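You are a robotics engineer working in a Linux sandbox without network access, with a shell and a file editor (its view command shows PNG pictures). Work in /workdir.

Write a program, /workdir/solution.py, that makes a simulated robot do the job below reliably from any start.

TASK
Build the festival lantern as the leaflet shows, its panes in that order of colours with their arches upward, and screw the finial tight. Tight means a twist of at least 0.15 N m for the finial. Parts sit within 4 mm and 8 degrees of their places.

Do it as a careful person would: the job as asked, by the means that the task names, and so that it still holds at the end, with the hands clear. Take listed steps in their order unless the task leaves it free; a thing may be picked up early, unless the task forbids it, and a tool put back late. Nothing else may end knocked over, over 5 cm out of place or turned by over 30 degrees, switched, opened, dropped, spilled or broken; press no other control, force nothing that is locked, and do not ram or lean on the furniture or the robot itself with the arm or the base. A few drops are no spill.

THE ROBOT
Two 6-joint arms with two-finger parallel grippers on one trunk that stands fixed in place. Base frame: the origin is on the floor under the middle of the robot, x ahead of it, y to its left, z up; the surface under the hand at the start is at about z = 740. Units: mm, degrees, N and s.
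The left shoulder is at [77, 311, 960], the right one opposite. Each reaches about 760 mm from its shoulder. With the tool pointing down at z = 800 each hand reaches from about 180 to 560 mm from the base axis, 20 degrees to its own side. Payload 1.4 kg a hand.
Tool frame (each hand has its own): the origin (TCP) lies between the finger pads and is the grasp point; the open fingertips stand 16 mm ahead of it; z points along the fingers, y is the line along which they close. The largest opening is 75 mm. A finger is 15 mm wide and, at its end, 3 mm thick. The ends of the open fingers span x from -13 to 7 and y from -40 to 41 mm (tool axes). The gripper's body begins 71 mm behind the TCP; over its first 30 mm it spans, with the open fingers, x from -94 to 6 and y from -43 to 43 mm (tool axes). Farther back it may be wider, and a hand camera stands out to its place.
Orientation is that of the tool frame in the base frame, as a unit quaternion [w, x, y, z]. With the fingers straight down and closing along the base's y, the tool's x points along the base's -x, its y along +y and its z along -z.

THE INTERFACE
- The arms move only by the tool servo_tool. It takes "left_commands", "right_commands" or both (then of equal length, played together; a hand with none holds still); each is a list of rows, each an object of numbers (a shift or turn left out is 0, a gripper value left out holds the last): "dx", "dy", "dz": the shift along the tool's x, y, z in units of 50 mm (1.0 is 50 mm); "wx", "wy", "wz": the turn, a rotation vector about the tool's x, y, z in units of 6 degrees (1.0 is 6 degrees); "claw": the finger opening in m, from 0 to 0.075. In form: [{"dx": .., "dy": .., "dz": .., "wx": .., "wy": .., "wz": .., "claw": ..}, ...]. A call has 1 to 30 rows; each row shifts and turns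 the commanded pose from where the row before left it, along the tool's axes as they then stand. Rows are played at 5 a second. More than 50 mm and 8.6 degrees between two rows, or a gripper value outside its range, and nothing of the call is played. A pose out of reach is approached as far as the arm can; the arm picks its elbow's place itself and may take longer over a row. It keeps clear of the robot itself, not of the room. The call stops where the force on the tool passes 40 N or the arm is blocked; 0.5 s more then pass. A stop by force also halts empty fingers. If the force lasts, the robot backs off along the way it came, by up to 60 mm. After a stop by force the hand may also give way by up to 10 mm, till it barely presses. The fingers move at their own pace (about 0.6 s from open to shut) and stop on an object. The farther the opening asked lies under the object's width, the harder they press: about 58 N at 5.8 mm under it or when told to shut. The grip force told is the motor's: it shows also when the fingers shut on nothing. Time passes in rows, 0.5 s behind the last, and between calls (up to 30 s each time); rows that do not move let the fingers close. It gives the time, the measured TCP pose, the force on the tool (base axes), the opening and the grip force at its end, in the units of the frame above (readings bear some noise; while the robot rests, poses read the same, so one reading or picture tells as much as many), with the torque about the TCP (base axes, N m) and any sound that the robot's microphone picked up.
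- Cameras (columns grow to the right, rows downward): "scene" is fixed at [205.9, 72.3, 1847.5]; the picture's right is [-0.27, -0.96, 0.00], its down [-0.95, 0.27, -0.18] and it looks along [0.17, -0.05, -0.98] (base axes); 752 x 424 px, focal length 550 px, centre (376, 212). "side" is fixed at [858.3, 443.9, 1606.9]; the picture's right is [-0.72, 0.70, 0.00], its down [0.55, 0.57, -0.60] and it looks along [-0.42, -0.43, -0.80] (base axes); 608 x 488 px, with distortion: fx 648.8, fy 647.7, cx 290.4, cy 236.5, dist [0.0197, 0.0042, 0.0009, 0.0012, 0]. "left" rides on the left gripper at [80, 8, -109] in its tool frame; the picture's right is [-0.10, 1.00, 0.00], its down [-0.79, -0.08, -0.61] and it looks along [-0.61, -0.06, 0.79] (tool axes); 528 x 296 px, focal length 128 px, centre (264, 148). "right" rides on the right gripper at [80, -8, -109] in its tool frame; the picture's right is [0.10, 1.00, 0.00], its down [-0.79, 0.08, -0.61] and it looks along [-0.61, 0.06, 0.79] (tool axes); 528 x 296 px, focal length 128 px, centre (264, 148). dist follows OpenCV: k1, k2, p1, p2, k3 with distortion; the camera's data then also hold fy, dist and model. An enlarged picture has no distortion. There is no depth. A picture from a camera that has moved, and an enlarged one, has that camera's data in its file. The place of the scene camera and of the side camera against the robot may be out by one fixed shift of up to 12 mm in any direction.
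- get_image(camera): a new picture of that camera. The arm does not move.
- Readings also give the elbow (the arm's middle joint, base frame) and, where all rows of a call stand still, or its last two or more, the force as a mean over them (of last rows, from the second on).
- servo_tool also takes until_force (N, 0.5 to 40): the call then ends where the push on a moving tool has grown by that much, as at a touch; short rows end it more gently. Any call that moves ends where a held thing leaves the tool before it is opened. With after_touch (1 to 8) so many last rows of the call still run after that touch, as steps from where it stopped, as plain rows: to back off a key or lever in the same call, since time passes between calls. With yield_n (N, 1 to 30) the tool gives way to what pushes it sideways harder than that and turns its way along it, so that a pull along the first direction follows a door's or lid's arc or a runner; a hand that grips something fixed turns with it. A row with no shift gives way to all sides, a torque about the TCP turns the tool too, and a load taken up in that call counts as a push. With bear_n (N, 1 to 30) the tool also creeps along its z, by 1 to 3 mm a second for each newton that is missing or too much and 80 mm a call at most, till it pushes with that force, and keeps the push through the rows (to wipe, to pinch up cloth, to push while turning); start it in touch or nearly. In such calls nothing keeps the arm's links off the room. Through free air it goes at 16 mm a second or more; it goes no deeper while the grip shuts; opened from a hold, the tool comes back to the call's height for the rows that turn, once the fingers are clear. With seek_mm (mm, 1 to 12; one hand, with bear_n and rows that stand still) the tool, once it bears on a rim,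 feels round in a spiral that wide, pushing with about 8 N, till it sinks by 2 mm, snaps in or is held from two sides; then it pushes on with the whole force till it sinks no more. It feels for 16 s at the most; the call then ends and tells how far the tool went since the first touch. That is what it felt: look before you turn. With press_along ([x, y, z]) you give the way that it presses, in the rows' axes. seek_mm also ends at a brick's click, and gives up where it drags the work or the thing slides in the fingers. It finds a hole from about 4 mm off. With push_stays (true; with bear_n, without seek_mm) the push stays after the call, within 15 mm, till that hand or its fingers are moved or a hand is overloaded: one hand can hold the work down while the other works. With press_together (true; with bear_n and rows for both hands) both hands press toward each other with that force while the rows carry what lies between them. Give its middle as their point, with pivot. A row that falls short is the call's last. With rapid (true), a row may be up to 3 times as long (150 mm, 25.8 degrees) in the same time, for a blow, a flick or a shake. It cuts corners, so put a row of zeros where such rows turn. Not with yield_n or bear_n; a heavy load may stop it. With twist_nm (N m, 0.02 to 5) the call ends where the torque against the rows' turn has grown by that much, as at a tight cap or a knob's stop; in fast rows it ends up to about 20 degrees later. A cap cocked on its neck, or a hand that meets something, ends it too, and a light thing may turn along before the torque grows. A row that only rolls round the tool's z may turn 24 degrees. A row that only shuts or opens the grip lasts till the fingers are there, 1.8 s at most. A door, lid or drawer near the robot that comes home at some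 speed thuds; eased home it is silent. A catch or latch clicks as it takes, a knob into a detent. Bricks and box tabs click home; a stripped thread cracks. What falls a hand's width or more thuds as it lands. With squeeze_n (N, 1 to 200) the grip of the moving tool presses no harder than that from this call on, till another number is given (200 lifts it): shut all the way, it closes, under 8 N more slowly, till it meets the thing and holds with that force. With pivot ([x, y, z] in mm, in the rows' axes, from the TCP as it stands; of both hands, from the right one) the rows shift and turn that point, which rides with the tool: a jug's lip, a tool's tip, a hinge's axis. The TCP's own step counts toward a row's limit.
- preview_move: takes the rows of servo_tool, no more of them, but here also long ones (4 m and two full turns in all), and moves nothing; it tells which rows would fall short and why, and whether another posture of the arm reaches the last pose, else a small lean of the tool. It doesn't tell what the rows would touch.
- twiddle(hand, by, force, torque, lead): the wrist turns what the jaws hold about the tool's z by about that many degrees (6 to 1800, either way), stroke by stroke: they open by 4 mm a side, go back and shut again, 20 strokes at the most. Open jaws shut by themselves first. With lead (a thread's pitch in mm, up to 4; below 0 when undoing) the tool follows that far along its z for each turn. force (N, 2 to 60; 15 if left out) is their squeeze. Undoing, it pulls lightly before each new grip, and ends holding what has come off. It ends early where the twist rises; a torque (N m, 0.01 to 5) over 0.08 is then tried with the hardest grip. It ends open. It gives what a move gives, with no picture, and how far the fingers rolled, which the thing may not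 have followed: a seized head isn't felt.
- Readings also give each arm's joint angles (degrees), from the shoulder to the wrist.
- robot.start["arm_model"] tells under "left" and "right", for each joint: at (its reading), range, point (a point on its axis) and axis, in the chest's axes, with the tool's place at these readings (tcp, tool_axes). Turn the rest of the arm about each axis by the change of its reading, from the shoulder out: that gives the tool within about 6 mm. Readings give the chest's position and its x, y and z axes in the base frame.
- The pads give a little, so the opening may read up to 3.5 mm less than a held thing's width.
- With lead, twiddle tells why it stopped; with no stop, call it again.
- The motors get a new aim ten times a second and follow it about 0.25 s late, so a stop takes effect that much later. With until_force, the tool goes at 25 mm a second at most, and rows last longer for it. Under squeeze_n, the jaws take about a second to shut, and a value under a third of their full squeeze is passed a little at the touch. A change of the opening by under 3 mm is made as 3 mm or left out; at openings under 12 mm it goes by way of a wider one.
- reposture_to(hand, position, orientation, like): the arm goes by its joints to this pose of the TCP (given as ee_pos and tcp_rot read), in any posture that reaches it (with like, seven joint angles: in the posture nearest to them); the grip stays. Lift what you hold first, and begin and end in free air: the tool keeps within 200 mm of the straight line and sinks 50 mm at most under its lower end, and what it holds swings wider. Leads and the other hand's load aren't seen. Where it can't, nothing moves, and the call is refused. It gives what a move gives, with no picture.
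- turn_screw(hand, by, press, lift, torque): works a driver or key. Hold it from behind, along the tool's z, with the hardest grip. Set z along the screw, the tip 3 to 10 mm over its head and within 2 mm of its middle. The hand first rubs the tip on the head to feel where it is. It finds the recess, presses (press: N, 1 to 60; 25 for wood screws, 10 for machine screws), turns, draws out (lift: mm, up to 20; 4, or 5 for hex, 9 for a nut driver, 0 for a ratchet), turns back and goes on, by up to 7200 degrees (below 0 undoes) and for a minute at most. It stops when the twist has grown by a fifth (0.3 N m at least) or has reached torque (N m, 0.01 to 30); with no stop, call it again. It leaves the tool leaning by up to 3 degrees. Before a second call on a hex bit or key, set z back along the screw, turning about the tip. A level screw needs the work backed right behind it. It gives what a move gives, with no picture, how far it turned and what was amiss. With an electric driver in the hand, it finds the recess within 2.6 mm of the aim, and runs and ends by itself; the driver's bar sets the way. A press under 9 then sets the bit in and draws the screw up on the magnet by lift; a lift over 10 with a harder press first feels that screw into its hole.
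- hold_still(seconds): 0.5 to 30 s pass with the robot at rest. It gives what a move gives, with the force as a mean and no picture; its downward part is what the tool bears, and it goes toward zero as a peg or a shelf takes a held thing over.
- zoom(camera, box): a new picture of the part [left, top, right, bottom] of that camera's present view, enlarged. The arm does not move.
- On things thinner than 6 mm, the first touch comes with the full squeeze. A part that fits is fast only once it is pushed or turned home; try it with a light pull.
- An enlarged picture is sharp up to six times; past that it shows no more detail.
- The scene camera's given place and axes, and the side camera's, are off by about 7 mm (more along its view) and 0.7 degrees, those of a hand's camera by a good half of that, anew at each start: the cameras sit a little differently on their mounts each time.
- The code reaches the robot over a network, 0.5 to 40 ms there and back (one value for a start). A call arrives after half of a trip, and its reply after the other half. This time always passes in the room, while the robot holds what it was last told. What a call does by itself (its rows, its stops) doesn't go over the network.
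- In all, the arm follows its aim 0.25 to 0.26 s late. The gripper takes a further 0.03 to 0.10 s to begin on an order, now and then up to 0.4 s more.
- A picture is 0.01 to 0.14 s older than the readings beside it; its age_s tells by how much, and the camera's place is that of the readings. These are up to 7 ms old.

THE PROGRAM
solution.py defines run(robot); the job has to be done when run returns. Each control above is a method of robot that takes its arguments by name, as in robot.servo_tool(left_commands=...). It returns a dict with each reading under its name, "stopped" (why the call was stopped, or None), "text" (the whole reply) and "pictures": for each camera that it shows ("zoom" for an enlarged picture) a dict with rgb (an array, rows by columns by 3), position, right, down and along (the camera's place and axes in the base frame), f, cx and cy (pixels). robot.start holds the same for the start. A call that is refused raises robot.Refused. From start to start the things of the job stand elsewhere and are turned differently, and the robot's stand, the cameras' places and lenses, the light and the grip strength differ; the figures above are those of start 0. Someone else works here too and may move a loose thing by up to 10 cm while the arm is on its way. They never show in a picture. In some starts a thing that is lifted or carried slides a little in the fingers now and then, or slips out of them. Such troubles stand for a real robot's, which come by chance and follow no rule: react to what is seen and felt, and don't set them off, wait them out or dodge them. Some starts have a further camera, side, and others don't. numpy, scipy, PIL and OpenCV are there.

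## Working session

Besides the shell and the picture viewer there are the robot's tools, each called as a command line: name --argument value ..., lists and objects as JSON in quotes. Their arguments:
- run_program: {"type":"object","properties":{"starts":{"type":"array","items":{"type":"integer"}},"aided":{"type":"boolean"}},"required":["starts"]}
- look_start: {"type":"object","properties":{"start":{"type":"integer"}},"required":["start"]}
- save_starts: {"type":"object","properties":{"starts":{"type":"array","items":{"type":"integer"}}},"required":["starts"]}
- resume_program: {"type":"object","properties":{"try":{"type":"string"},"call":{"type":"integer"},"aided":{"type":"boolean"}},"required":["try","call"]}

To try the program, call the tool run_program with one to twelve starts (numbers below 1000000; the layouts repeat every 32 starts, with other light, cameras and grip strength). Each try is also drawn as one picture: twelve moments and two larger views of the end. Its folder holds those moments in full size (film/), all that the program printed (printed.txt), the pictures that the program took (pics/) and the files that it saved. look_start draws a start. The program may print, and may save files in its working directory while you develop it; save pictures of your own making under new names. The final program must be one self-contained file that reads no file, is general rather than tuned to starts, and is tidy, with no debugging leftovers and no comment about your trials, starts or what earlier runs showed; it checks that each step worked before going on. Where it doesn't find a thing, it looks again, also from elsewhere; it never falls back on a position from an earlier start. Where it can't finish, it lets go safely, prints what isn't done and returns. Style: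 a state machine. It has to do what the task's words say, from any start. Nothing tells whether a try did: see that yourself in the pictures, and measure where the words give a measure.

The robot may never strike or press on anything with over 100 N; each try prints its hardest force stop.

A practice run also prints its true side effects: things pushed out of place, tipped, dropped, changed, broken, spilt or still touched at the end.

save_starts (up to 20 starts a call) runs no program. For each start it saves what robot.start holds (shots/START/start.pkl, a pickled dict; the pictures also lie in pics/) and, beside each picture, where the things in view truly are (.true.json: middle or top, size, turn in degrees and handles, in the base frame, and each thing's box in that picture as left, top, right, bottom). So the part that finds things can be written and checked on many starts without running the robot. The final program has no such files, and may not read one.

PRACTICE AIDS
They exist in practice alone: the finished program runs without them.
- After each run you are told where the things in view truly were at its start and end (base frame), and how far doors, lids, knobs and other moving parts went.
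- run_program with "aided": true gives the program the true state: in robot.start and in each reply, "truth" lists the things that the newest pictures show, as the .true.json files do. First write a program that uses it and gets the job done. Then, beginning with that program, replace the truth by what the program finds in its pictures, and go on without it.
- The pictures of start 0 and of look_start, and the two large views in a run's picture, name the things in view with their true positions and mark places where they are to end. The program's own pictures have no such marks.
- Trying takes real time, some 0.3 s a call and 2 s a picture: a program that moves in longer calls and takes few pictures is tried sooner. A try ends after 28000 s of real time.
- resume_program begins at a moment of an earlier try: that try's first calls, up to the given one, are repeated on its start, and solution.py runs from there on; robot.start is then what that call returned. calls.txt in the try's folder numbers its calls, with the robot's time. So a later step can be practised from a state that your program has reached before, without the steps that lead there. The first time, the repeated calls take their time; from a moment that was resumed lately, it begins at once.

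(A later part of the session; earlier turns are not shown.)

```bash
cd /workdir && cat src/g_find.py
```

```text
# ---------------------------------------------------------------------------- finding things

UPRIGHT, UPSIDE_DOWN, LYING = np.eye(3), turn([180, 0, 0]), turn([0, 90, 0])
RESTS = {   # the ways each part can lie on even ground
    'holder': [UPRIGHT, UPSIDE_DOWN, LYING], 'candle': [UPRIGHT, LYING], 'pillar': [LYING, UPRIGHT],
    'ring': [UPRIGHT, UPSIDE_DOWN], 'dome': [UPRIGHT, turn([0, 140, 0])], 'bead': [UPRIGHT, LYING, UPSIDE_DOWN],
    'finial': [UPRIGHT, LYING, turn([0, 121, 0])], **{colour: [LYING] for colour in PANE_COLOURS},
}
DIRECTIONS = np.array([polar(math.sqrt(1 - z * z), 137.508 * k, z) for k, z in enumerate(np.linspace(-0.993, 0.993, 140))])
RANDOM = np.random.default_rng(0)


class Part(Body):
    """A loose part. Its origin is in the middle of its underside."""

    def __init__(self, name, T=None, steady=False):
        super().__init__(name, SOLIDS[name], T)
        self.steady = steady    # in a stand or in the lantern, so that it can serve as a landmark
        self.known = steady     # seen from near by since it last came to rest
        self.perched = False    # not lying as it would on even ground
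        self.middle = self.solids[0].middle
        self.skin = np.concatenate([solid.skin(3.0) for solid in self.solids])
        self.radius = np.linalg.norm(self.skin - self.middle, axis=1).max()
        self.corners = self.skin[np.unique((self.skin @ DIRECTIONS.T).argmax(0))]
        self.half_width = self.skin[:, 1].max()
        self.blur = 0.35 / self.half_width
        self.flip = pose(2 * self.middle, UPSIDE_DOWN)  # changes its two ends over

    @property
    def centre(self):
        return carry(self.world, self.middle)

    @property
    def berth(self):
        """What a hand keeps clear of: its skin, but more round a pillar in the lantern, which jumps out at a touch."""
        return self.skin + 1.5 * unit(self.skin * [1, 1, 0]) * (self.name == 'pillar' and self.parent is not None)

    def doubt(self, shift, tilt, spin=None, about=None):
        """A covariance of its pose, for shifts along the world's axes and turns about its middle or another point."""
        frame = pose(self.middle if about is None else about, self.world[:3, :3].T)
        return scatter(frame, np.r_[np.broadcast_to(shift, 3), tilt, tilt, tilt if spin is None else spin])

    def doubt_in_hand(self, slide):
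        """A covariance of its pose between two finger pads, where it can slide up or down and pivot."""
        play = 0.2 * slide
        return self.doubt((0, 0, slide), 0) + scatter(inverse(self.T) @ PADS, [play, 0.2, play, 0.3, 1.6 * slide, 0.3])

    def height_over_ground(self, T):
        points = carry(T, self.skin)
        return float((points[:, 2] - ground(points)).min())

    def slide_from(self, T):
        """How far its ends lie from where they would at another pose."""
        ends = [np.zeros(3), 2 * self.middle]
        return float(np.linalg.norm(carry(self.T, ends) - carry(T, ends), axis=1).max())

    def alike(self, A, B):
        """Whether it lies about the same way at two poses."""
        across = abs(A[:3, 0] @ B[:3, 0]) if self.name in PANE_COLOURS else 1.0
        return norm(carry(A - B, self.middle)) < 7 and min(A[:3, 2] @ B[:3, 2], across) > 0.94

    @staticmethod
    def pinched(T, nominal):
        """The pose nearest to T that flat pads allow a part which they could hold at a nominal pose; in the tool's frame."""
        nominal = inverse(PADS) @ nominal
        return PADS @ from_step(to_step(inverse(PADS) @ T @ inverse(nominal)) * [1, 0, 1, 0, 1, 0]) @ nominal

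    def level(self, within):
        """Sets it exactly as it would rest if it lies nearly so on even ground, and tells whether it does."""
        axis, points = self.T[:3, 2], carry(self.T, self.skin)
        if np.ptp(ground(points[points[:, 2] < points[:, 2].min() + 0.4 * self.radius])) > 0:
            return False
        for rest in sorted(RESTS[self.name], key=lambda rest: abs(math.acos(rest[2, 2]) - math.acos(np.clip(axis[2], -1, 1)))):
            goal = np.r_[unit(axis[:2]) * norm(rest[:2, 2]), rest[2, 2]]
            rotation = swing_onto(axis, goal) @ self.T[:3, :3]
            if self.name in PANE_COLOURS:
                rotation = swing_onto(rotation[:, 1], rotation[:, 1] * [1, 1, 0]) @ rotation
            if norm(turn_vector(rotation @ self.T[:3, :3].T)) < within:
                self.T = pose(self.centre - rotation @ self.middle, rotation)
                return True
        return False

    def guises(self):
        """Its pose, and for the bead and the ring also the one with its two ends changed over; the more upright first."""
        poses = [self.T] + [self.T @ self.flip] * (self.name in ('bead', 'ring'))
        return [T for T in poses if T[2, 2] > max(each[2, 2] for each in poses) - 1]

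    def land(self, eye):
        """Shifts it along the line of sight till it rests on the ground, for pictures tell little of distance."""
        sight = unit(self.centre - eye)
        self.T = shifted(self.T, sight * np.clip(self.height_over_ground(self.T) / max(-sight[2], 0.5), -8, 8))

    def resting(self, place, rotation):
        """Its pose on the ground with its middle over this place, leaning on the mat's edge where it would."""
        beyond = np.r_[MAT_LOW - place[:2], place[:2] - MAT_HIGH]
        axis = [(0, -1, 0), (1, 0, 0), (0, 1, 0), (-1, 0, 0)][beyond.argmax()]
        poses = []
        for lean in (0, 5, 9, 14, 19, 25) if -3 < beyond.max() < self.radius else (0,):
            leaning = turn(np.multiply(axis, lean)) @ rotation
            T = pose(np.r_[place[:2], 0] - leaning @ self.middle, leaning)
            poses.append(shifted(T, -self.height_over_ground(T) * UP))
        return min(poses, key=lambda T: carry(T, self.middle)[2])


def ground(points):
    """The height of the table, the mat or the lantern's base under each point."""
    flat = np.asarray(points)[..., :2]
    on_base = (np.abs(flat @ np.array([polar(1, angle)[:2] for angle in (0, 60, 120)]).T) < 76).all(-1)
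    return np.where(on_base, FLOOR_Z, np.where(((flat > MAT_LOW) & (flat < MAT_HIGH)).all(-1), 0.0, TABLE_Z))


def find_board(view, height):
    """The board's pose in the frame of the view's camera, from the outline of its blue mat at about this height."""
    cell = 6.0
    x, y = np.mgrid[0:1000:cell, -900:900:cell]
    pixels = view.project(np.stack([x, y, np.full_like(x, height)], -1))
    blue = np.tanh(likelihood(view.colour(pixels), MATERIAL['mat']) - 1.0) * view.inside(pixels)
    best = (-np.inf, None)
    for yaw in range(-30, 31, 2):
        around = np.mgrid[-50:51, -90:91].transpose(1, 2, 0) * cell @ turn([0, 0, yaw])[:2, :2]
        beyond = np.maximum(MAT_LOW - around, around - MAT_HIGH).max(-1)
        shape = np.where(beyond < 0, 1.0, -1.0) * (np.abs(beyond) < 40)
        score = cv2.filter2D(blue.astype(np.float32), -1, shape.astype(np.float32), borderType=cv2.BORDER_CONSTANT)
        i = np.unravel_index(score.argmax(), score.shape)
        best = max(best, (score[i], spun(yaw, (x[i], y[i], height))), key=lambda pair: pair[0])
    return best[1]


def find_leaflet(view):
    """The leaflet's pose, from its pale lower outline against the table."""
    outline = np.concatenate([np.linspace(a, b, 30) for a, b in (LEAFLET[:2], LEAFLET[[1, 2]], LEAFLET[[0, 3]])])
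    outline = outline[outline[:, 2] < 200]
    inward = 7 * np.where(outline[:, 2:] == 0, unit(LEAFLET[3] - LEAFLET[0]), -np.sign(outline * [0, 1, 0]))
    places = np.mgrid[130:280:5, -150:151:6, TABLE_Z:TABLE_Z + 1].reshape(3, -1).T
    best = (-np.inf, None)
    for yaw in range(-22, 23, 2):
        pixels = [view.project(places[:, None] + carry(spun(yaw), outline + side * inward)) for side in (1, -1)]
        inner, outer = (np.tanh((view.colour(each) @ [-1, 1, 0] + 0.44) / 0.08) for each in pixels)
        score = ((inner - outer) * view.inside(pixels[0]) * view.inside(pixels[1])).sum(1)
        best = max(best, (score.max(), spun(yaw, places[score.argmax()])), key=lambda pair: pair[0])
    return best[1]


def window(view, centre, radius, cells):
    """A square grid of pixels over what lies within a radius of a point, and the size in mm of one of its cells there."""
    far = max(carry(inverse(view.camera.world), centre)[2], radius)
    middle = view.project(centre)
    half = radius * view.f / far * math.hypot(1, norm(middle - view.centre) / view.f)
    steps = np.linspace(-half, half, cells)
    return middle + np.stack(np.meshgrid(steps, steps), -1), 2 * half / (cells - 1) * far / view.f


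def evidence(views, part, others, cells=72):
    """How much of a part's area in the views (in mm²) looks like it rather than like what lies behind; and that area."""
    good = area = 0.0
    for view in views:
        pixels, cell = window(view, part.centre, 1.12 * part.radius, cells)
        pixels = pixels[view.inside(pixels)]
        depth, material, _ = view.cast([part], pixels)
        pixels, material, depth = (each[np.isfinite(depth)] for each in (pixels, material, depth))
        behind_depth, behind, _ = view.cast(others, pixels)
        shows = (depth < behind_depth) & (KIN[material] != KIN[behind])
        if shows.any():
            good += float(testimony(view.colour(pixels[shows][None])[0], material[shows], behind[shows]).sum()) * cell ** 2
            area += int(shows.sum()) * cell ** 2
    return good, area


def borne_out(part, match, views, others):
    """Whether the views show a part where a match has put it: by its edges, or by fewer of them and its colours."""
    if match.shows(part):
        return True
    good, area = evidence(views, part, others)
    return match.support(part)[1] > 0.2 and good > 0.6 * max(area, 50.0)


def belied(part, view, others):
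    """Whether a view shows the background where it ought to show a part."""
    sight = part.centre - view.camera.world[:3, 3]
    if part.name in PANE_COLOURS and abs(unit(sight) @ part.world[:3, 0]) < 0.4:    # glare takes its colour away
        return False
    good, area = evidence([view], part, others, 40)
    return area > max(700.0, 120 * (norm(sight) / view.f) ** 2) and good < (0 if part.name == 'pillar' else -0.3) * area


def blame(view, scene, marks, suspects):
    """Moves that one of some bodies, each with how far it may be off, by which the marks fit a view best; or none."""
    def fit():
        slack = {body: np.multiply(doubt, 0.04) for body, doubt in suspects.items()}
        return Match([view], scene, slack, [4], marks).support()[0], [body.T for body in suspects]

    def restore(poses):
        for body, T in zip(suspects, poses):
            body.T = T

    start = [body.T for body in suspects]
    outcomes = [(1.1 * fit()[0] + 5, start)]
    for body, doubt in suspects.items():
        restore(start)
        Match([view], scene, {body: doubt}, [24, 16, 10, 6, 4], marks)
        outcomes.append(fit())
    restore(max(outcomes, key=lambda outcome: outcome[0])[1])


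def likely_places(view, part, others):
    """Places on the table where a view has the part's colours and the other models do not explain them."""
    cell = 3.0
    x, y = np.mgrid[-240:340:cell, -700:480:cell]
    points = np.stack([x, y, ground(np.stack([x, y], -1)) + 8.0], -1)
    pixels = view.project(points)
    shows = view.inside(pixels)
    if not shows.any():
        return []
    behind, colour = view.cast(others, pixels[shows])[1], view.colour(pixels)[shows]
    materials = {int(material) for solid in part.solids for material in solid.material} - {MATERIAL['finger'], MATERIAL['bore']}
    gain = np.zeros(x.shape, np.float32)
    gain[shows] = np.max([testimony(colour, material, behind) for material in materials], 0) * (behind != MATERIAL['other'])
    spot, around = (cv2.GaussianBlur(np.maximum(gain, 0), (0, 0), size * part.radius / cell) for size in (0.45, 1.3))
    gain = spot - around
    places = []
    while len(places) < 4 and gain.max() > 0.03:
        i = np.unravel_index(gain.argmax(), gain.shape)
        places.append((float(gain[i]), view, points[i]))
        gain[np.hypot(x - x[i], y - y[i]) < 1.3 * part.radius] = 0
    return places


@functools.cache
def aspects(name):
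    """For each of the DIRECTIONS: points that show on a part from there, their materials, and the area that they cover."""
    part, found = Part(name), []
    square = 2 * (np.outer(np.arange(2500) + 0.5, [0.7548777, 0.5698403]) % 1) - 1
    for direction in DIRECTIONS:
        eye = part.middle + 600 * direction
        rays = unit(part.middle + part.radius * square @ swing_onto(UP, direction)[:, :2].T - eye)
        depth, material, _ = cast([part], eye, rays)
        hits = np.flatnonzero(np.isfinite(depth))
        i = np.resize(hits, 96)
        found.append((eye + depth[i, None] * rays[i], material[i], 4 * part.radius ** 2 * len(hits) / len(rays)))
    return [np.array(each) for each in zip(*found)]


class Clues:
    """How far the colours round a place in a view speak for each material of a part, rather than for the other things."""

    CELLS = 120

    def __init__(self, view, part, others, place, reach):
        self.view, self.part, self.eye = view, part, view.camera.world[:3, 3]
        self.far = norm(place - self.eye)
        pixels, _ = window(view, place, reach, self.CELLS)
        self.corner, self.cell = pixels[0, 0], pixels[0, 1, 0] - pixels[0, 0, 0]
        self.depth, behind = (each.reshape(self.CELLS, -1) for each in view.cast(others, pixels.reshape(-1, 2))[:2])
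        colour, shows = view.colour(pixels), view.inside(pixels)
        shows[[0, -1]] = shows[:, [0, -1]] = False
        self.votes = np.zeros((len(MATERIAL), self.CELLS, self.CELLS))
        for material in np.unique(aspects(part.name)[1]):
            self.votes[material] = cv2.GaussianBlur(testimony(colour, material, behind), (0, 0), 0.6) * shows

    def score(self, poses):
        """For each of many poses, the area (in mm²) that speaks for it less the area that speaks against it."""
        points, materials, areas = aspects(self.part.name)
        eyes = np.einsum('nji,nj->ni', poses[:, :3, :3], self.eye - poses[:, :3, 3]) - self.part.middle
        k = (eyes @ DIRECTIONS.T).argmax(1)
        points = carry_each(poses, points[k])
        column, row = np.clip(np.rint((self.view.project(points) - self.corner) / self.cell), 0, self.CELLS - 1).astype(int).T
        shows = np.linalg.norm(points - self.eye, axis=2) < self.depth[row.T, column.T] + 2
        return (self.votes[materials[k], row.T, column.T] * shows).mean(1) * areas[k] * self.far ** 2 / (eyes ** 2).sum(1)


def varied(poses, doubt, count):
    """So many poses at random round each of these, with this covariance."""
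    steps = RANDOM.multivariate_normal(np.zeros(6), doubt, len(poses) * count)
    return np.repeat(poses, count, 0) @ poses_of(steps[:, :3], turns_of(steps[:, 3:]))


def heights(part, poses):
    """How high a part is over the ground at each of many poses."""
    corners = carry_each(poses, part.corners)
    return (corners[..., 2] - ground(corners)).min(1)


def climb(clues, part, poses, doubt, flips=False):
    """Varies the most promising of many poses till they suit the clues. Gives the best few that differ, with their scores."""
    def scores(poses):
        height = heights(part, poses) * (part.parent is None)
        afloat = np.maximum(height, 0) * (len(clues) > 1)
        poses[:, 2, 3] += afloat - height
        return sum(each.score(poses) for each in clues) / len(clues) * (1 - np.minimum(afloat, 12) / 120)

    score = scores(poses)
    for k, share in enumerate(np.geomspace(1, 0.1, 14)):
        best = np.argsort(-score)[:64]
        poses = poses[best]
        if flips and k == 6:
            poses[40:] = poses[:24] @ part.flip
        tries = varied(poses, share ** 2 * doubt, 12)
        tries[::12] = poses
        score = scores(tries).reshape(-1, 12)
        poses, score = tries[12 * np.arange(len(poses)) + score.argmax(1)], score.max(1)
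    found = []
    for i in np.argsort(-score)[:40]:
        if score[i] > 0.7 * score.max() > 0 and not any(part.alike(poses[i], T) for _, T in found):
            found.append((float(score[i]), poses[i]))
    return found[:5]


def likely_poses(views, part, others, place, spread, guesses=()):
    """The poses, with their scores, in which a part may rest within spread of a place; then the best for each rest."""
    def strewn(rotations):
        poses = poses_of(place + RANDOM.normal(0, spread / 2, (len(rotations), 3)) - rotations @ part.middle, rotations)
        poses[:, 2, 3] -= heights(part, poses)
        return poses

    clues = [Clues(view, part, others, place, part.radius + 1.3 * spread) for view in views]
    rests, shift = RESTS[part.name], 1.5 + part.radius / 18
    level = [strewn(turns_of(RANDOM.uniform(0, 360, (700, 1)) * UP) @ rest) for rest in rests]
    doubt = scatter(pose(part.middle), [shift] * 3 + [10] * 3)
    poses = level + [strewn(Rotation.from_quat(RANDOM.normal(size=(1500, 4))).as_matrix())]
    poses += [guesses, varied(np.array(guesses), doubt, 200)] if len(guesses) else []
    found = climb(clues, part, np.concatenate(poses), doubt, True)
    for rest, poses in zip(rests, level) if len(views) > 1 else ():
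        best = climb(clues, part, poses, scatter(pose(part.middle, rest.T), [shift, shift, 0.01, 0.01, 0.01, 10]))[:1]
        found += [each for each in best if not any(part.alike(each[1], T) for _, T in found)]
    return found


def settle(views, part, others, loose=()):
    """Matches a resting part to views, freely and then as on even ground. Keeps the better; gives how well it is borne out."""
    def match(shift, tilt, searches):
        if len(views) == 1:
            part.land(views[0].camera.world[:3, 3])
        free = {part: part.doubt(shift, tilt, 8), **{view.camera: [0.5, 0.5, 0.5, 0.1, 0.1, 0.1] for view in loose}}
        return Match(views, others + [part], free, searches, [part] + others[:4] * bool(loose), 3.0)

    def score(match):
        (good, area), edges = evidence(views, part, others, 110), match.support(part, 2.0)[1]
        share = 0.2 if edges > 0.52 and len(views) > 1 else 0.35    # deep shade leaves edges, but little colour
        least = max(share * area, min(0.25 * part.radius, 0.6 * part.half_width) * part.radius)
        unusual = part.T[2, 2] < {'holder': 0.8, 'pillar': -0.8}.get(part.name, -2)
        return good * math.sqrt(edges) * (good > least and edges > 0.35) * (0.8 if unusual else 1.0)

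    match((3, 3, 2), 6, [10, 7])
    best = (score(match((2, 2, 1.5), 5, [5, 4])), part.T, True)
    if part.level(45 if len(views) == 1 else 8) and (len(views) == 1 or abs(part.height_over_ground(part.T)) < 4):
        match((2, 2, 0.5), 0.2, [7, 5])
        best = max(best, (1.12 * score(match((1, 1, 0.3), 0.2, [4])), part.T, False), key=lambda each: each[0])
    return best


def keep_best(part, candidates, others, spots=()):
    """Gives a part the best of some poses, each with the views that suggest it. Tells whether any is borne out.

    A pose in which it sits at one of the spots is the more likely for that.
    """
    best = (0.0, part.T, part.perched)
    for views, part.T in candidates:
        score, part.T, perched = settle(views, part, others, views[1:])
        score *= 1.25 if any(spot.holds(part) for spot in spots) else 1.0
        best = max(best, (score, part.T, perched), key=lambda each: each[0])
    _, part.T, part.perched = best
    part.T = part.guises()[0]
    return best[0] > 0


def find_near(views, part, others, spots=()):
    """Works out how a part rests near where it is thought to be, from views of that place. Tells whether it is there."""
    guesses = [part.T] + [spot.nearest(part) for spot in spots]
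    poses = likely_poses(views, part, others, part.centre, 22, guesses)
    return keep_best(part, [(views, T) for T in guesses + [T for _, T in poses]], others, spots)


def find_part(views, part, others, ruled_out=()):
    """Searches views of the table for a part, except at some places. Sets its pose and tells whether it was found."""
    places, poses = list(ruled_out), []
    for _, _, place in sorted((each for view in views for each in likely_places(view, part, others)), key=lambda each: -each[0]):
        if len(places) < 6 + len(ruled_out) and all(norm((place - other)[:2]) > 0.6 * part.radius for other in places):
            places.append(place)
            view = min(views, key=lambda view: np.abs(view.project(place) / view.size - 0.5).max())
            poses += [(score, [view], T) for score, T in likely_poses([view], part, others, place, 0.3 * part.radius + 4)[:3]]
    return keep_best(part, [each[1:] for each in sorted(poses, key=lambda each: -each[0])[:8]], others)


def find_in_hand(views, part, others, before):
    """Works out how a part has slid in the fingers since it had a pose there. Tells whether the views bear that out."""
    hand, guesses = part.parent.world, [part.T]
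    poses = varied(np.array([hand @ before]), part.doubt_in_hand(9), 1500)
    clues = [Clues(view, part, others, part.centre, part.radius + 25) for view in views]
    guesses += [part.pinched(inverse(hand) @ T, before) for _, T in climb(clues, part, poses, part.doubt_in_hand(3))]
    guesses += [part.T @ part.flip] * (part.name == 'pillar')
    best = (0.0, guesses[0])
    for T in guesses:
        part.T = T
        count, edges = Match(views, others + [part], {part: part.doubt_in_hand(3)}, [11, 7, 4], [part]).support(within=2.0)
        good, area = evidence(views, part, others)
        if good > 0.35 * area and edges > 0.4 and count > 10:
            best = max(best, (good * edges * (1.15 if T is guesses[0] else 1), part.T), key=lambda pair: pair[0])
    part.T = best[1]
    return best[0] > 0
```

```bash
cd /workdir && cat src/j_plan.py
```

```text
# ---------------------------------------------------------------------------- planning

DOWN = np.diag([-1.0, 1.0, -1.0])   # fingers down, the camera toward the robot


@dataclasses.dataclass(frozen=True, eq=False)
class Grip:
    """A way to hold a part."""
    T: np.ndarray           # the tool's pose in the part's frame
    width: float
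    cost: float
    squeeze: float = 30.0
    spare: float = 16.0     # how much wider than the part the fingers open to take it
    scrape: bool = False    # whether the fingertips have to touch the ground


def pinch(point, tilt, pad, spin=0):
    """The tool's pose that puts a place (x, z) of the pads on a point. A positive tilt lowers the camera's side."""
    rotation = turn([0, 0, spin]) @ DOWN @ turn([0, -tilt, 0])
    return pose(point - rotation @ [pad[0], 0, pad[1]], rotation)


@functools.cache
def grips_for(name):
    def fan(point, reach, width, tilts=range(-140, 141, 10), spin=0, cost=0.0, **more):
        point = point * UP if np.isscalar(point) else np.array(point)
        return [Grip(pinch(point, tilt, (0.8, reach), spin), width, cost + min(abs(tilt) / 45, 2) ** 2, **more)
                for tilt in tilts]

    if name in PANE_COLOURS:
        faces = [grip for aside, tilts in ((0, range(-30, 31, 10)), (8, range(25, 46, 5)), (14, range(40, 56, 5)))
                 for grip in fan((0, aside, 79), 12, 4, tilts, 90, aside / 8, spare=14.0)]
        flat = [Grip(pinch((1.3 * side, 0, height), side * tilt, (6.7 if side * (tilt - 90) > 0 else -5.0, 16)), 47,
                     8 + abs(tilt - 90) / 20 + abs(height - 70) / 15, squeeze=25.0, spare=12.0, scrape=True)
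                for side in (1, -1) for tilt in (45, 56, 62, 70, 80, 90, 105, 120, 135) for height in (70, 45, 20)]
        sides = [grip for height, tilts in ((76, range(-135, 136, 15)), (45, (-120, -90, -60, 60, 90, 120)), (15, (-120, -90, 90, 120)))
                 for grip in fan(height, 10, 47, tilts, cost=(76 - height) / 15, squeeze=25.0, spare=12.0)]
        return faces + sides + flat
    return {
        'holder': fan(11, 12, 46, spare=18.0),
        'candle': fan(22, 10, 38, spare=18.0),
        'pillar': fan(74, 6, 14.4) + [grip for height, width, cost in ((76, 14.4, 3), (56, 14.4, 4), (34, 14.4, 6), (20, 14.4, 10),
                                                                       (97, 7.8, 16), (5, 9, 18))
                                      for grip in fan(height, 13.5, width, range(-140, 141, 14), cost=cost)],
        'ring': [grip for spin in (90, 270) for grip in fan((58.4, 0, 7.5), 13.5, 25.2, range(-45, 46, 5), spin, squeeze=45.0)],
        'dome': fan(63, 12, 17.6, range(-60, 61, 5), squeeze=45.0),
        'bead': fan(8.5, 12.5, 25.2, range(-140, 141, 5)),
        'finial': fan(9, 12.5, 25.5, range(-140, 141, 5), squeeze=40.0),
    }[name]


@functools.cache
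def likenesses(name):
    """The turns about its own axis that leave a part looking the same."""
    return np.array([spun(angle) for angle in range(0, 360, 180 if name in PANE_COLOURS else 60 if name == 'ring' else 10)])


class Spot(Body):
    """Where a part rests or is to rest.

    mouth is how far it goes into what takes it, and play how far it can lie off the middle there.
    Each way lists shifts by which it can come and go. swivels tells that closing fingers can turn it to suit them.
    """

    def __init__(self, T, mouth=0.0, play=0.3, parent=None, ways=None, swivels=False):
        super().__init__('spot', (), T, parent)
        self.mouth, self.play, self.slot, self.swivels = mouth, play, ways is not None, swivels
        self.ways = ways or [[(mouth + 3) * UP, (mouth + 20) * UP]]

    def manners(self, grip, held):
        """The manners to take or leave a part here in a grip: (its offset while held, the fingers' opening, a cost)."""
        opening = grip.width + grip.spare
        if self.slot and self.parent:   # a hand that leans inward reaches a farther slot
            leans = (0, 6, 10, 14, 18) if grip.width < 10 else ()
            return [(pose(rotation=turn([0, -lean, 0])), opening, lean / 2 + 5 * (lean > 0)) for lean in leans]
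        manners = [(np.eye(4), opening, 0)]
        if not self.mouth:
            manners += [(pose(height * self.world[2, :3]), grip.width + 8, 8 + 2 * height) for height in (0, 2, 5)[:1 + 2 * held]]
        pad = pose(carry(grip.T, PADS[:3, 3]), self.world[:3, :3].T)
        for skew in (-46, -23, 23, 46) if self.swivels else ():
            span = (grip.width + 22 * abs(math.sin(math.radians(skew)))) / math.cos(math.radians(skew))
            manners.append((pad @ spun(skew) @ inverse(pad), span + 10, 6 + abs(skew) / 4))
        return manners

    def nearest(self, part):
        """The pose in which a part sits here that is nearest to the one it has."""
        return min(self.world @ likenesses(part.name), key=lambda T: apart(T, part.world)[1])

    def holds(self, part):
        """Whether a part sits here."""
        return (self.mouth > 0 and norm(part.world[:3, 3] - self.world[:3, 3]) < 3.5 + self.play
                and angle_between(part.world[:3, 2], self.world[:3, 2]) < (6 if self.slot else 4))


@dataclasses.dataclass(frozen=True, eq=False)
class Stance:
    """How a hand holds a part at a spot."""
    arm: Arm
    grip: Grip
    spot: Spot
    offset: np.ndarray      # the part's pose in the spot's frame
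    opening: float          # how wide the fingers open there
    way: list               # the shifts by which it comes and goes
    home: np.ndarray        # the last shift of the hand, which stands a leaning pane upright
    back: np.ndarray        # the shift by which the open hand comes and goes
    cost: float

    @property
    def seat(self):
        return self.spot.world @ self.offset

    @property
    def tool(self):
        return self.seat @ self.grip.T


def free_stands(room, part):
    """The stands that would take a part."""
    stands = PILLAR_STANDS if part.name == 'pillar' else PANE_STANDS if part.name in PANE_COLOURS else []
    others = np.concatenate([carry(other.world, other.skin) for other in room.parts if other is not part])
    return [Spot(T, 12) for T in stands if np.linalg.norm(others - T[:3, 3] - 12 * UP, axis=1).min() > 6 + part.half_width]


class Planner:
    """Finds hands, grips and stances for one part, among the other things as they stand."""

    def __init__(self, room, arms, part, lenient=False):
        """A lenient planner uses up the reserve that a strict one leaves for how things truly turn out."""
        self.room, self.arms, self.part = room, arms, part
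        self.least_margin, self.least_room = (1.5, -0.7) if lenient else (3.5, 0.5)
        self.obstacles = room.obstacles(part)

    def reachable(self, arm, grip, spot):
        """The stances that the ground and the joints allow, with the cost of their postures; the cheapest first."""
        found = []
        for (offset, opening, extra), way in itertools.product(spot.manners(grip, arm.load is self.part), spot.ways):
            offsets = offset @ likenesses(self.part.name)
            corners = carry_each(spot.world @ offsets @ grip.T, hand_corners(opening))
            offsets = offsets[(corners[..., 2] - ground(corners)).min(1) > self.least_room - 0.2]
            if not len(offsets):
                continue
            tools = spot.world @ offsets @ grip.T
            home = carry(grip.T, PADS[:3, 3])[2] * (spot.world - spot.world @ offset)[:3, 2] * spot.slot
            shifts = [home, home] + way + [8 * UP] * bool(home.any())
            poses, backs = np.repeat(tools[None], len(shifts), 0), 32 * unit(UP - tools[:, :3, 2])
            poses[..., :3, 3] += np.array(shifts)[:, None]
            poses[1, :, :3, 3] += backs
            joints = arm.joints_for(poses)
            margin = arm.margin(joints).min(0)
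            bend = np.abs(joints[0, :, 4] - 90)     # at 90 degrees two of the wrist's axes fall in line
            cost = extra + 30 / np.maximum(margin, 1) + (bend / 45) ** 2 + (bend / 45) ** 8 / 1.5 + (joints[0, :, 5] / 90) ** 2
            for T in self.room.mishaps:
                cost += 7 * ((np.abs(tools[:, :3, 3] - T[:3, 3]).max(1) < 45) & ((tools[:, :3, :3] * T[:3, :3]).sum((1, 2)) > 2.93))
            found += [(Stance(arm, grip, spot, offsets[i], opening, way, home, backs[i], cost[i]), joints[:, i])
                      for i in np.flatnonzero(margin > self.least_margin)]
        return sorted(found, key=lambda each: each[0].cost)

    def crowding(self, stance, joints):
        """The cost of how near to other things a stance brings the hand."""
        shut, wide = round(stance.grip.width), round(stance.opening)
        checks = [(joints[0], wide), (joints[0], shut), (joints[1], wide)] + [(posture, shut) for posture in joints[2:]]
        least = Room.FAR
        for posture, gap in checks:
            below, around = self.room.clearance(stance.arm, posture, [Bulk.of_hand(gap)], self.obstacles)
            least = min(least, around)
            if min(below + 0.2, least) < self.least_room:
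                return np.inf
        return 60 / (least + 1.5) - 60 / (Room.FAR + 1.5)

    def stance(self, arm, grip, spot, limit=np.inf):
        """The cheapest stance of a hand with a grip at a spot; None if there is none under the limit."""
        best = None
        for stance, joints in self.reachable(arm, grip, spot)[:14]:
            if stance.cost >= limit:
                break
            cost = stance.cost + self.crowding(stance, joints)
            if cost < limit:
                best, limit = dataclasses.replace(stance, cost=cost), cost
        return best

    def holds(self, spot):
        """The best stance at a spot for each hand and grip that has one."""
        stances = [self.stance(arm, grip, spot) for arm in self.arms for grip in grips_for(self.part.name)]
        return sorted(filter(None, stances), key=lambda stance: stance.cost + stance.grip.cost)

    def takes(self, spot):
        """The holds in which the part can be taken from a spot."""
        return [hold for hold in self.holds(spot) if not (hold.grip.scrape and spot.mouth)]

    def link(self, holds, spot, limit=np.inf):
        """The cheapest way to have the part at a spot in one of these holds, as (cost, hold, stance at the spot)."""
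        best = (limit, None, None)
        for hold in holds:
            cost = hold.cost + hold.grip.cost
            other = self.stance(hold.arm, hold.grip, spot, best[0] - cost)
            if other:
                best = (cost + other.cost, hold, other)
        return best

    def unhandiness(self, places):
        """How far places on the table are from where both hands work best."""
        return np.abs(places[..., 1]) / 6 + np.abs(places[..., :2] @ self.arms[0].board[0, :2] + self.arms[0].board[0, 3] - 390)

    def rests(self, as_it_lies=False):
        """Free spots where the part can be set down, the handiest first: level, or else tilted as it lies now."""
        part, stands = self.part, free_stands(self.room, self.part)
        obstacles, places = KDTree(self.obstacles[:, :2]), np.mgrid[-170:110:20, -560:400:20].reshape(2, -1).T
        around = places[:, None] + part.radius * np.array([(-1, -1), (-1, 1), (1, -1), (1, 1)])
        free, chosen = obstacles.query(places)[0] - part.radius, []
        even = (np.ptp(ground(around), axis=1) == 0) & (free > 12 - 0.5 * part.radius)
        for place in places[even][np.argsort((self.unhandiness(places) - 2 * np.minimum(free, 60))[even])]:
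            if len(chosen) < 6 and all(norm(place - other) > 60 for other in chosen):
                chosen.append(place)
        rotations = [] if stands else [UPRIGHT]
        if part.world[2, 2] < 0.5 and part.name not in ('ring', 'dome'):
            on_edge = part.name in PANE_COLOURS and abs(part.world[2, 0]) < 0.85
            sides = [LYING, LYING @ turn([0, 0, 90])] if on_edge else [LYING]
            rotations += [turn([0, 0, angle]) @ side for side in sides for angle in range(0, 360, 30)]
        if as_it_lies:
            stands, rotations = [], [turn([0, 0, angle]) @ part.world[:3, :3] for angle in range(0, 360, 30)]
        poses = [part.resting(place, rotation) for place in chosen for rotation in rotations]
        return stands + [Spot(T) for T in poses if obstacles.query(carry(T, part.skin[::3])[:, :2])[0].min() > 12]

    def transfer(self, takes, goal, direct=True):
        """The next move that brings the part to its goal, at once or by way of a rest: (cost, take, put)."""
        best = self.link(takes, goal) if direct else (np.inf, None, None)
        source = self.part.world
        puts = self.holds(goal) if takes and best[0] > DETOUR else []
        for rest in self.rests() if puts else []:
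            if apart(rest.T, source)[0] > 25 or angle_between(rest.T[:3, 2], source[:3, 2]) > 15:
                more, onward, _ = self.link(puts, rest, best[0] - DETOUR / 2 - takes[0].cost)
                cost, take, put = self.link(takes, rest, best[0] - DETOUR / 2 - more) if onward else (0, None, None)
                if take and cost + more + DETOUR / 2 < best[0]:
                    best = (cost + more + DETOUR / 2, take, put)
        return best

    def next_move(self, takes, goal, direct=True):
        """As transfer; where that finds no way, a move toward a stand, or at least to a handier rest."""
        best = self.transfer(takes, goal, direct)
        if takes and not best[1] and self.part.world[2, 2] < 0.9:
            for stand in free_stands(self.room, self.part)[:3]:
                cost, take, put = self.transfer(takes, stand)
                best = min(best, (cost + 2 * DETOUR, take, put), key=lambda move: move[0])
        for as_it_lies in () if self.part.steady else (False, True):
            for rest in self.rests(as_it_lies) if takes and not best[1] else []:
                cost, take, put = self.link(takes, rest, best[0] - 4 * DETOUR)
                if take and apart(rest.T, self.part.world)[0] > 40:
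                    best = (cost + 4 * DETOUR, take, put)
        return best

    def nudges(self):
        """Pushes that shut fingers can give the resting part: (arm, the tool's pose at the start, its shift, the outcome)."""
        part, obstacles, bulks = self.part, KDTree(self.obstacles), [Bulk.of_hand(0)]
        skin = carry(part.world, part.skin)
        leeway = min(3.0, obstacles.query(skin[::3])[0].min()) - 1
        for arm in self.arms * 1200:
            along = polar(1, heading(part.world[:3, 2]) + 90 * RANDOM.integers(4) + RANDOM.uniform(-25, 25))
            aside = (skin - part.centre) @ np.cross(UP, along)
            band = skin[np.abs(aside - 0.75 * RANDOM.choice(aside)) < 4]
            contact, length = band[(band @ along).argmin()], RANDOM.uniform(20, 75)
            tips = contact + np.outer(np.linspace(-14, length - 6, 5), along)
            tips[:, 2] = ground(tips).max() + 0.5
            azimuth = heading(contact - carry(arm.foot, arm.linkage.root)) + RANDOM.uniform(-60, 60)
            rotation = turn([0, 0, azimuth]) @ DOWN @ turn([0, -RANDOM.uniform(0, 60), 0]) @ turn([0, 0, RANDOM.normal(0, 45)])
            lowest = (hand_corners(0)[:4] @ rotation[2]).min()
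            tools = poses_of(tips - (rotation @ [0.8, 0, 16]) * [1, 1, 0] - lowest * UP, rotation)
            joints = arm.joints_for(np.r_[[shifted(tools[0], 32 * unit(UP - rotation[:, 2]))], tools])
            if arm.margin(joints).min() < 4 or contact[2] < tips[0, 2] - 1:
                continue
            poses = pushed(part, contact, length * along)
            if heights(part, poses).min() < -1.5 or obstacles.query(carry_each(poses, part.skin[::3]))[0].min() < leeway:
                continue
            around = [np.r_[self.obstacles, skin]] * 2 + [self.obstacles] * 4
            rooms = (self.room.clearance(arm, posture, bulks, points) for posture, points in zip(joints, around))
            if all(below > 0 and beside > 2 for below, beside in rooms):
                yield arm, tools[0], tips[-1] - tips[0], part.resting(carry(poses[-1], part.middle), poses[-1, :3, :3])

    def best_nudge(self):
        """The push after which the part is easiest to take, or None."""
        def merit(nudge):
            spot, place = Spot(nudge[-1]), carry(nudge[-1], self.part.middle)
            off_mat = np.maximum(np.r_[MAT_LOW - place[:2], place[:2] - MAT_HIGH] + 30, 0).max()
            free = np.linalg.norm(self.obstacles[:, :2] - place[:2], axis=1).min()
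            return 40 * math.sqrt(len(self.holds(spot))) + min(free, 80) - self.unhandiness(place) / 3 - 2 * off_mat

        return max(itertools.islice(self.nudges(), 30), key=merit, default=None)


def pushed(part, contact, shift):
    """The poses through which a resting part slides when a point of it is pushed by a level shift."""
    poses, spread_of_weight = [part.world], 0.55 * part.radius
    for k in range(8):
        centre = carry(poses[-1], part.middle)
        lever = np.cross(UP, contact + shift * k / 8 - centre) / spread_of_weight
        step = np.linalg.solve(np.eye(3) + np.outer(lever, lever), shift / 8)
        poses.append(spun(math.degrees(lever @ step / spread_of_weight), centre + step) @ pose(-centre) @ poses[-1])
    return np.array(poses[1:])


DETOUR = 32.0       # from this cost on, a rest on the way is considered
ELBOW_ROOM = 140.0  # how far the two arms keep apart, from middle to middle
STROKE_OPENING = 42 # how wide the fingers are when they swing back round the finial


def hand_corners(opening):
    """The corners of a hand that meet the ground first, in the tool's frame."""
    corners = (6.7, opening / 2 + 2.7, 16), (-5, opening / 2 + 2.7, 16), (-98, opening / 2 + 27, -50), (108, 25, -102), (108, 25, -140)
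    return np.array([(x, side * y, z) for x, y, z in corners for side in (1, -1)])


def raised(arm, joints, height):
    """The joint angles that put the hand so much higher, leaning outward no more than its reach asks; or None."""
    T = shifted(arm.pose_at(joints), height * UP)
    axis = unit(np.cross(T[:3, 3] - carry(arm.foot, arm.linkage.root), UP))
    options = arm.joints_for(np.array([pose(T[:3, 3], turn(axis * lean) @ T[:3, :3]) for lean in range(0, 70, 2)]))
    enough = np.flatnonzero(arm.margin(options) >= min(5.0, arm.margin(joints)))
    return options[enough[0]] if len(enough) else None


def divided(arm, a, b, pace):
    """Joint angles from a to b, so close that the hand moves no more than pace from one to the next."""
    poses = [arm.pose_at(joints) for joints in np.linspace(a, b, 7)]
    fastest = max(max(far, 4.2 * angle) for far, angle in map(apart, poses, poses[1:]))
    return list(np.linspace(a, b, math.ceil(6 * fastest / pace + 1e-6) + 1)[1:])


def route(room, arm, goal, gap):
    """A free way for an arm to these joint angles: up, across and down, as a list of joint angles for each row."""
    bulks = [Bulk.of_hand(round(gap))] + ([Bulk.of_load(arm.load)] if arm.load else [])
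    obstacles = room.obstacles()

    def clearance(joints):
        return min(room.clearance(arm, joints, bulks, obstacles))

    def ladder(foot):
        rungs = [(foot, clearance(foot))]
        for height in range(20, 260, 20):
            rung = raised(arm, foot, height)
            if rung is None or np.abs(rung - rungs[-1][0]).max() > 30 or clearance(rung) < min(rungs[0][1] - 1.5, 1.0):
                break
            rungs.append((rung, clearance(rung)))
        return rungs

    def grope(rungs):
        """Carries a ladder on by small steps, each to where there is most room."""
        def merit(rung):
            return rung[1] + 0.3 * arm.pose_at(rung[0])[2, 3] + min(arm.margin(rung[0]), 8)

        for _ in range(24):
            last, room_left = rungs[-1]
            steps = last + RANDOM.normal(0, [0.4, 0.5, 0.8, 1.0, 1.0, 1.0], (24, 6)) * np.clip(room_left / 6, 0.8, 2.5)
            steps = [(joints, clearance(joints)) for joints in steps[arm.margin(steps) > min(3, arm.margin(last))]]
            rungs.append(max(steps + rungs[-1:], key=merit))
        return rungs

    def crossing(up, down, need):
        for i, j in sorted(itertools.product(range(len(up)), range(len(down))), key=sum):
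            across = divided(arm, up[i][0], down[j][0], 10.0) if min(up[i][1], down[j][1]) >= need else None
            if across is not None and all(clearance(across[k]) >= need for k in np.argsort(np.arange(len(across)) * 0.618 % 1)):
                legs = [(a[0], b[0], min(a[1], b[1])) for rungs in (up[:i + 1], down[j::-1]) for a, b in zip(rungs, rungs[1:])]
                way = [divided(arm, a, b, np.clip(1.5 * room_left, 7, 22)) for a, b, room_left in legs]
                way.insert(i, [up[i][0]] + divided(arm, up[i][0], down[j][0], 1.5 * need + 5) + [down[j][0]])
                return sum(way, [])
        return None

    ladders = ladder(arm.joints), ladder(goal)
    for need, groping in (15, False), (8, False), (3, False), (12, True), (3, False):
        way = crossing(*(map(grope, ladders) if groping else ladders), need)
        if way:
            return way
    room.mishaps.append(arm.pose_at(goal))
    raise Setback(f'no free way for the {arm.side} arm')


def lookout(room, arm, worker):
    """Joint angles from which an arm's camera sees the lantern, clear of the arm that works there; or None."""
    home = heading(carry(arm.foot, arm.linkage.root))
    bulks, obstacles = [Bulk.of_hand(75)], room.obstacles()
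    for far, aside, tilt in itertools.product((320, 370, 430), (15, 0, 30, 45, 60), (25, 15, 35)):
        azimuth = home - aside * arm.outward
        rotation = turn([0, 0, azimuth + 180]) @ DOWN @ turn([0, -tilt, 0])
        joints = arm.joints_for(pose(polar(far, azimuth, 260) - rotation @ arm.eye.body.T[:3, 3], rotation))
        if (arm.margin(joints) > 5 and arm.distance([joints], worker) > ELBOW_ROOM + 30
                and min(room.clearance(arm, joints, bulks, obstacles)) > 20):
            return joints
    return None


def viewpoints(room, arm, part):
    """Joint angles for up to two looks at a resting part, from sides that differ."""
    target, scene = part.centre, room.scene(part)
    marks = target + np.array([polar(0.6 * part.radius, angle) for angle in range(0, 360, 45)] + [np.zeros(3)])
    home = heading(carry(arm.foot, arm.linkage.root) - target)
    options = []
    for aside, (rise, tilt), far in itertools.product(range(-75, 76, 25), ((70, 5), (55, 15), (55, 30), (42, 30), (42, 45)),
                                                      (0, 60, 140)):
        direction = polar(math.cos(math.radians(rise)), home + aside, math.sin(math.radians(rise)))
        eye = target + (160 + part.radius + far) * direction
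        rotation = turn([0, 0, home + aside + 180]) @ DOWN @ turn([0, -tilt, 0])
        joints = arm.joints_for(pose(eye - rotation @ arm.eye.body.T[:3, 3], rotation))
        if arm.margin(joints) > 6:
            clear = cast(scene, eye, unit(marks - eye))[0] > np.linalg.norm(marks - eye, axis=1) - 22
            options.append((clear.mean() - far / 400 - abs(abs(aside) - 35) / 300 - abs(rise - 50) / 300 + 0.15 * RANDOM.random(), direction, joints))
    bulks, obstacles, chosen = [Bulk.of_hand(75)], room.obstacles(), []
    for _, direction, joints in sorted(options, key=lambda option: -option[0]):
        if (len(chosen) < 2 and all(angle_between(direction, other) > 28 for other, _ in chosen)
                and min(room.clearance(arm, joints, bulks, obstacles)) > 20):
            chosen.append((direction, joints))
    return [joints for _, joints in chosen]


def swing_range(room, arm, centre, hold, push):
    """How far a hand can swing to either side about the upright through a point, where it has this hold and push."""
    bulks, obstacles, ends = [Bulk.of_hand(STROKE_OPENING)], room.obstacles(), []
    for sense in (-1, 1):
        ends.append(0)
        for angle in range(0, 67, 6):
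            joints = arm.joints_for(spun(sense * angle, centre) @ hold)
            if (arm.margin(joints) < 6 or arm.margin(joints + arm.lead(joints, push)) < 4
                    or min(room.clearance(arm, joints, bulks, obstacles)) < 2):
                break
            ends[-1] = sense * angle
    return ends


def best_strokes(room, arms, centre, push):
    """The hand and the hold that can turn the finial farthest in one stroke, and the two ends of that stroke."""
    options = []
    for arm, tilt in itertools.product(arms, (50, 45, 55, 40, 60, 65)):
        outward = heading(centre - carry(arm.foot, arm.linkage.root))
        hold = spun(outward) @ pinch(10 * UP, tilt, (0.8, 12.5))
        low, high = swing_range(room, arm, centre, hold, push)
        options.append((min(high - low, 120) - abs(tilt - 50) - 3 * arms.index(arm), arm, hold, low, high))
    return max(options, key=lambda option: option[0])[1:]
```

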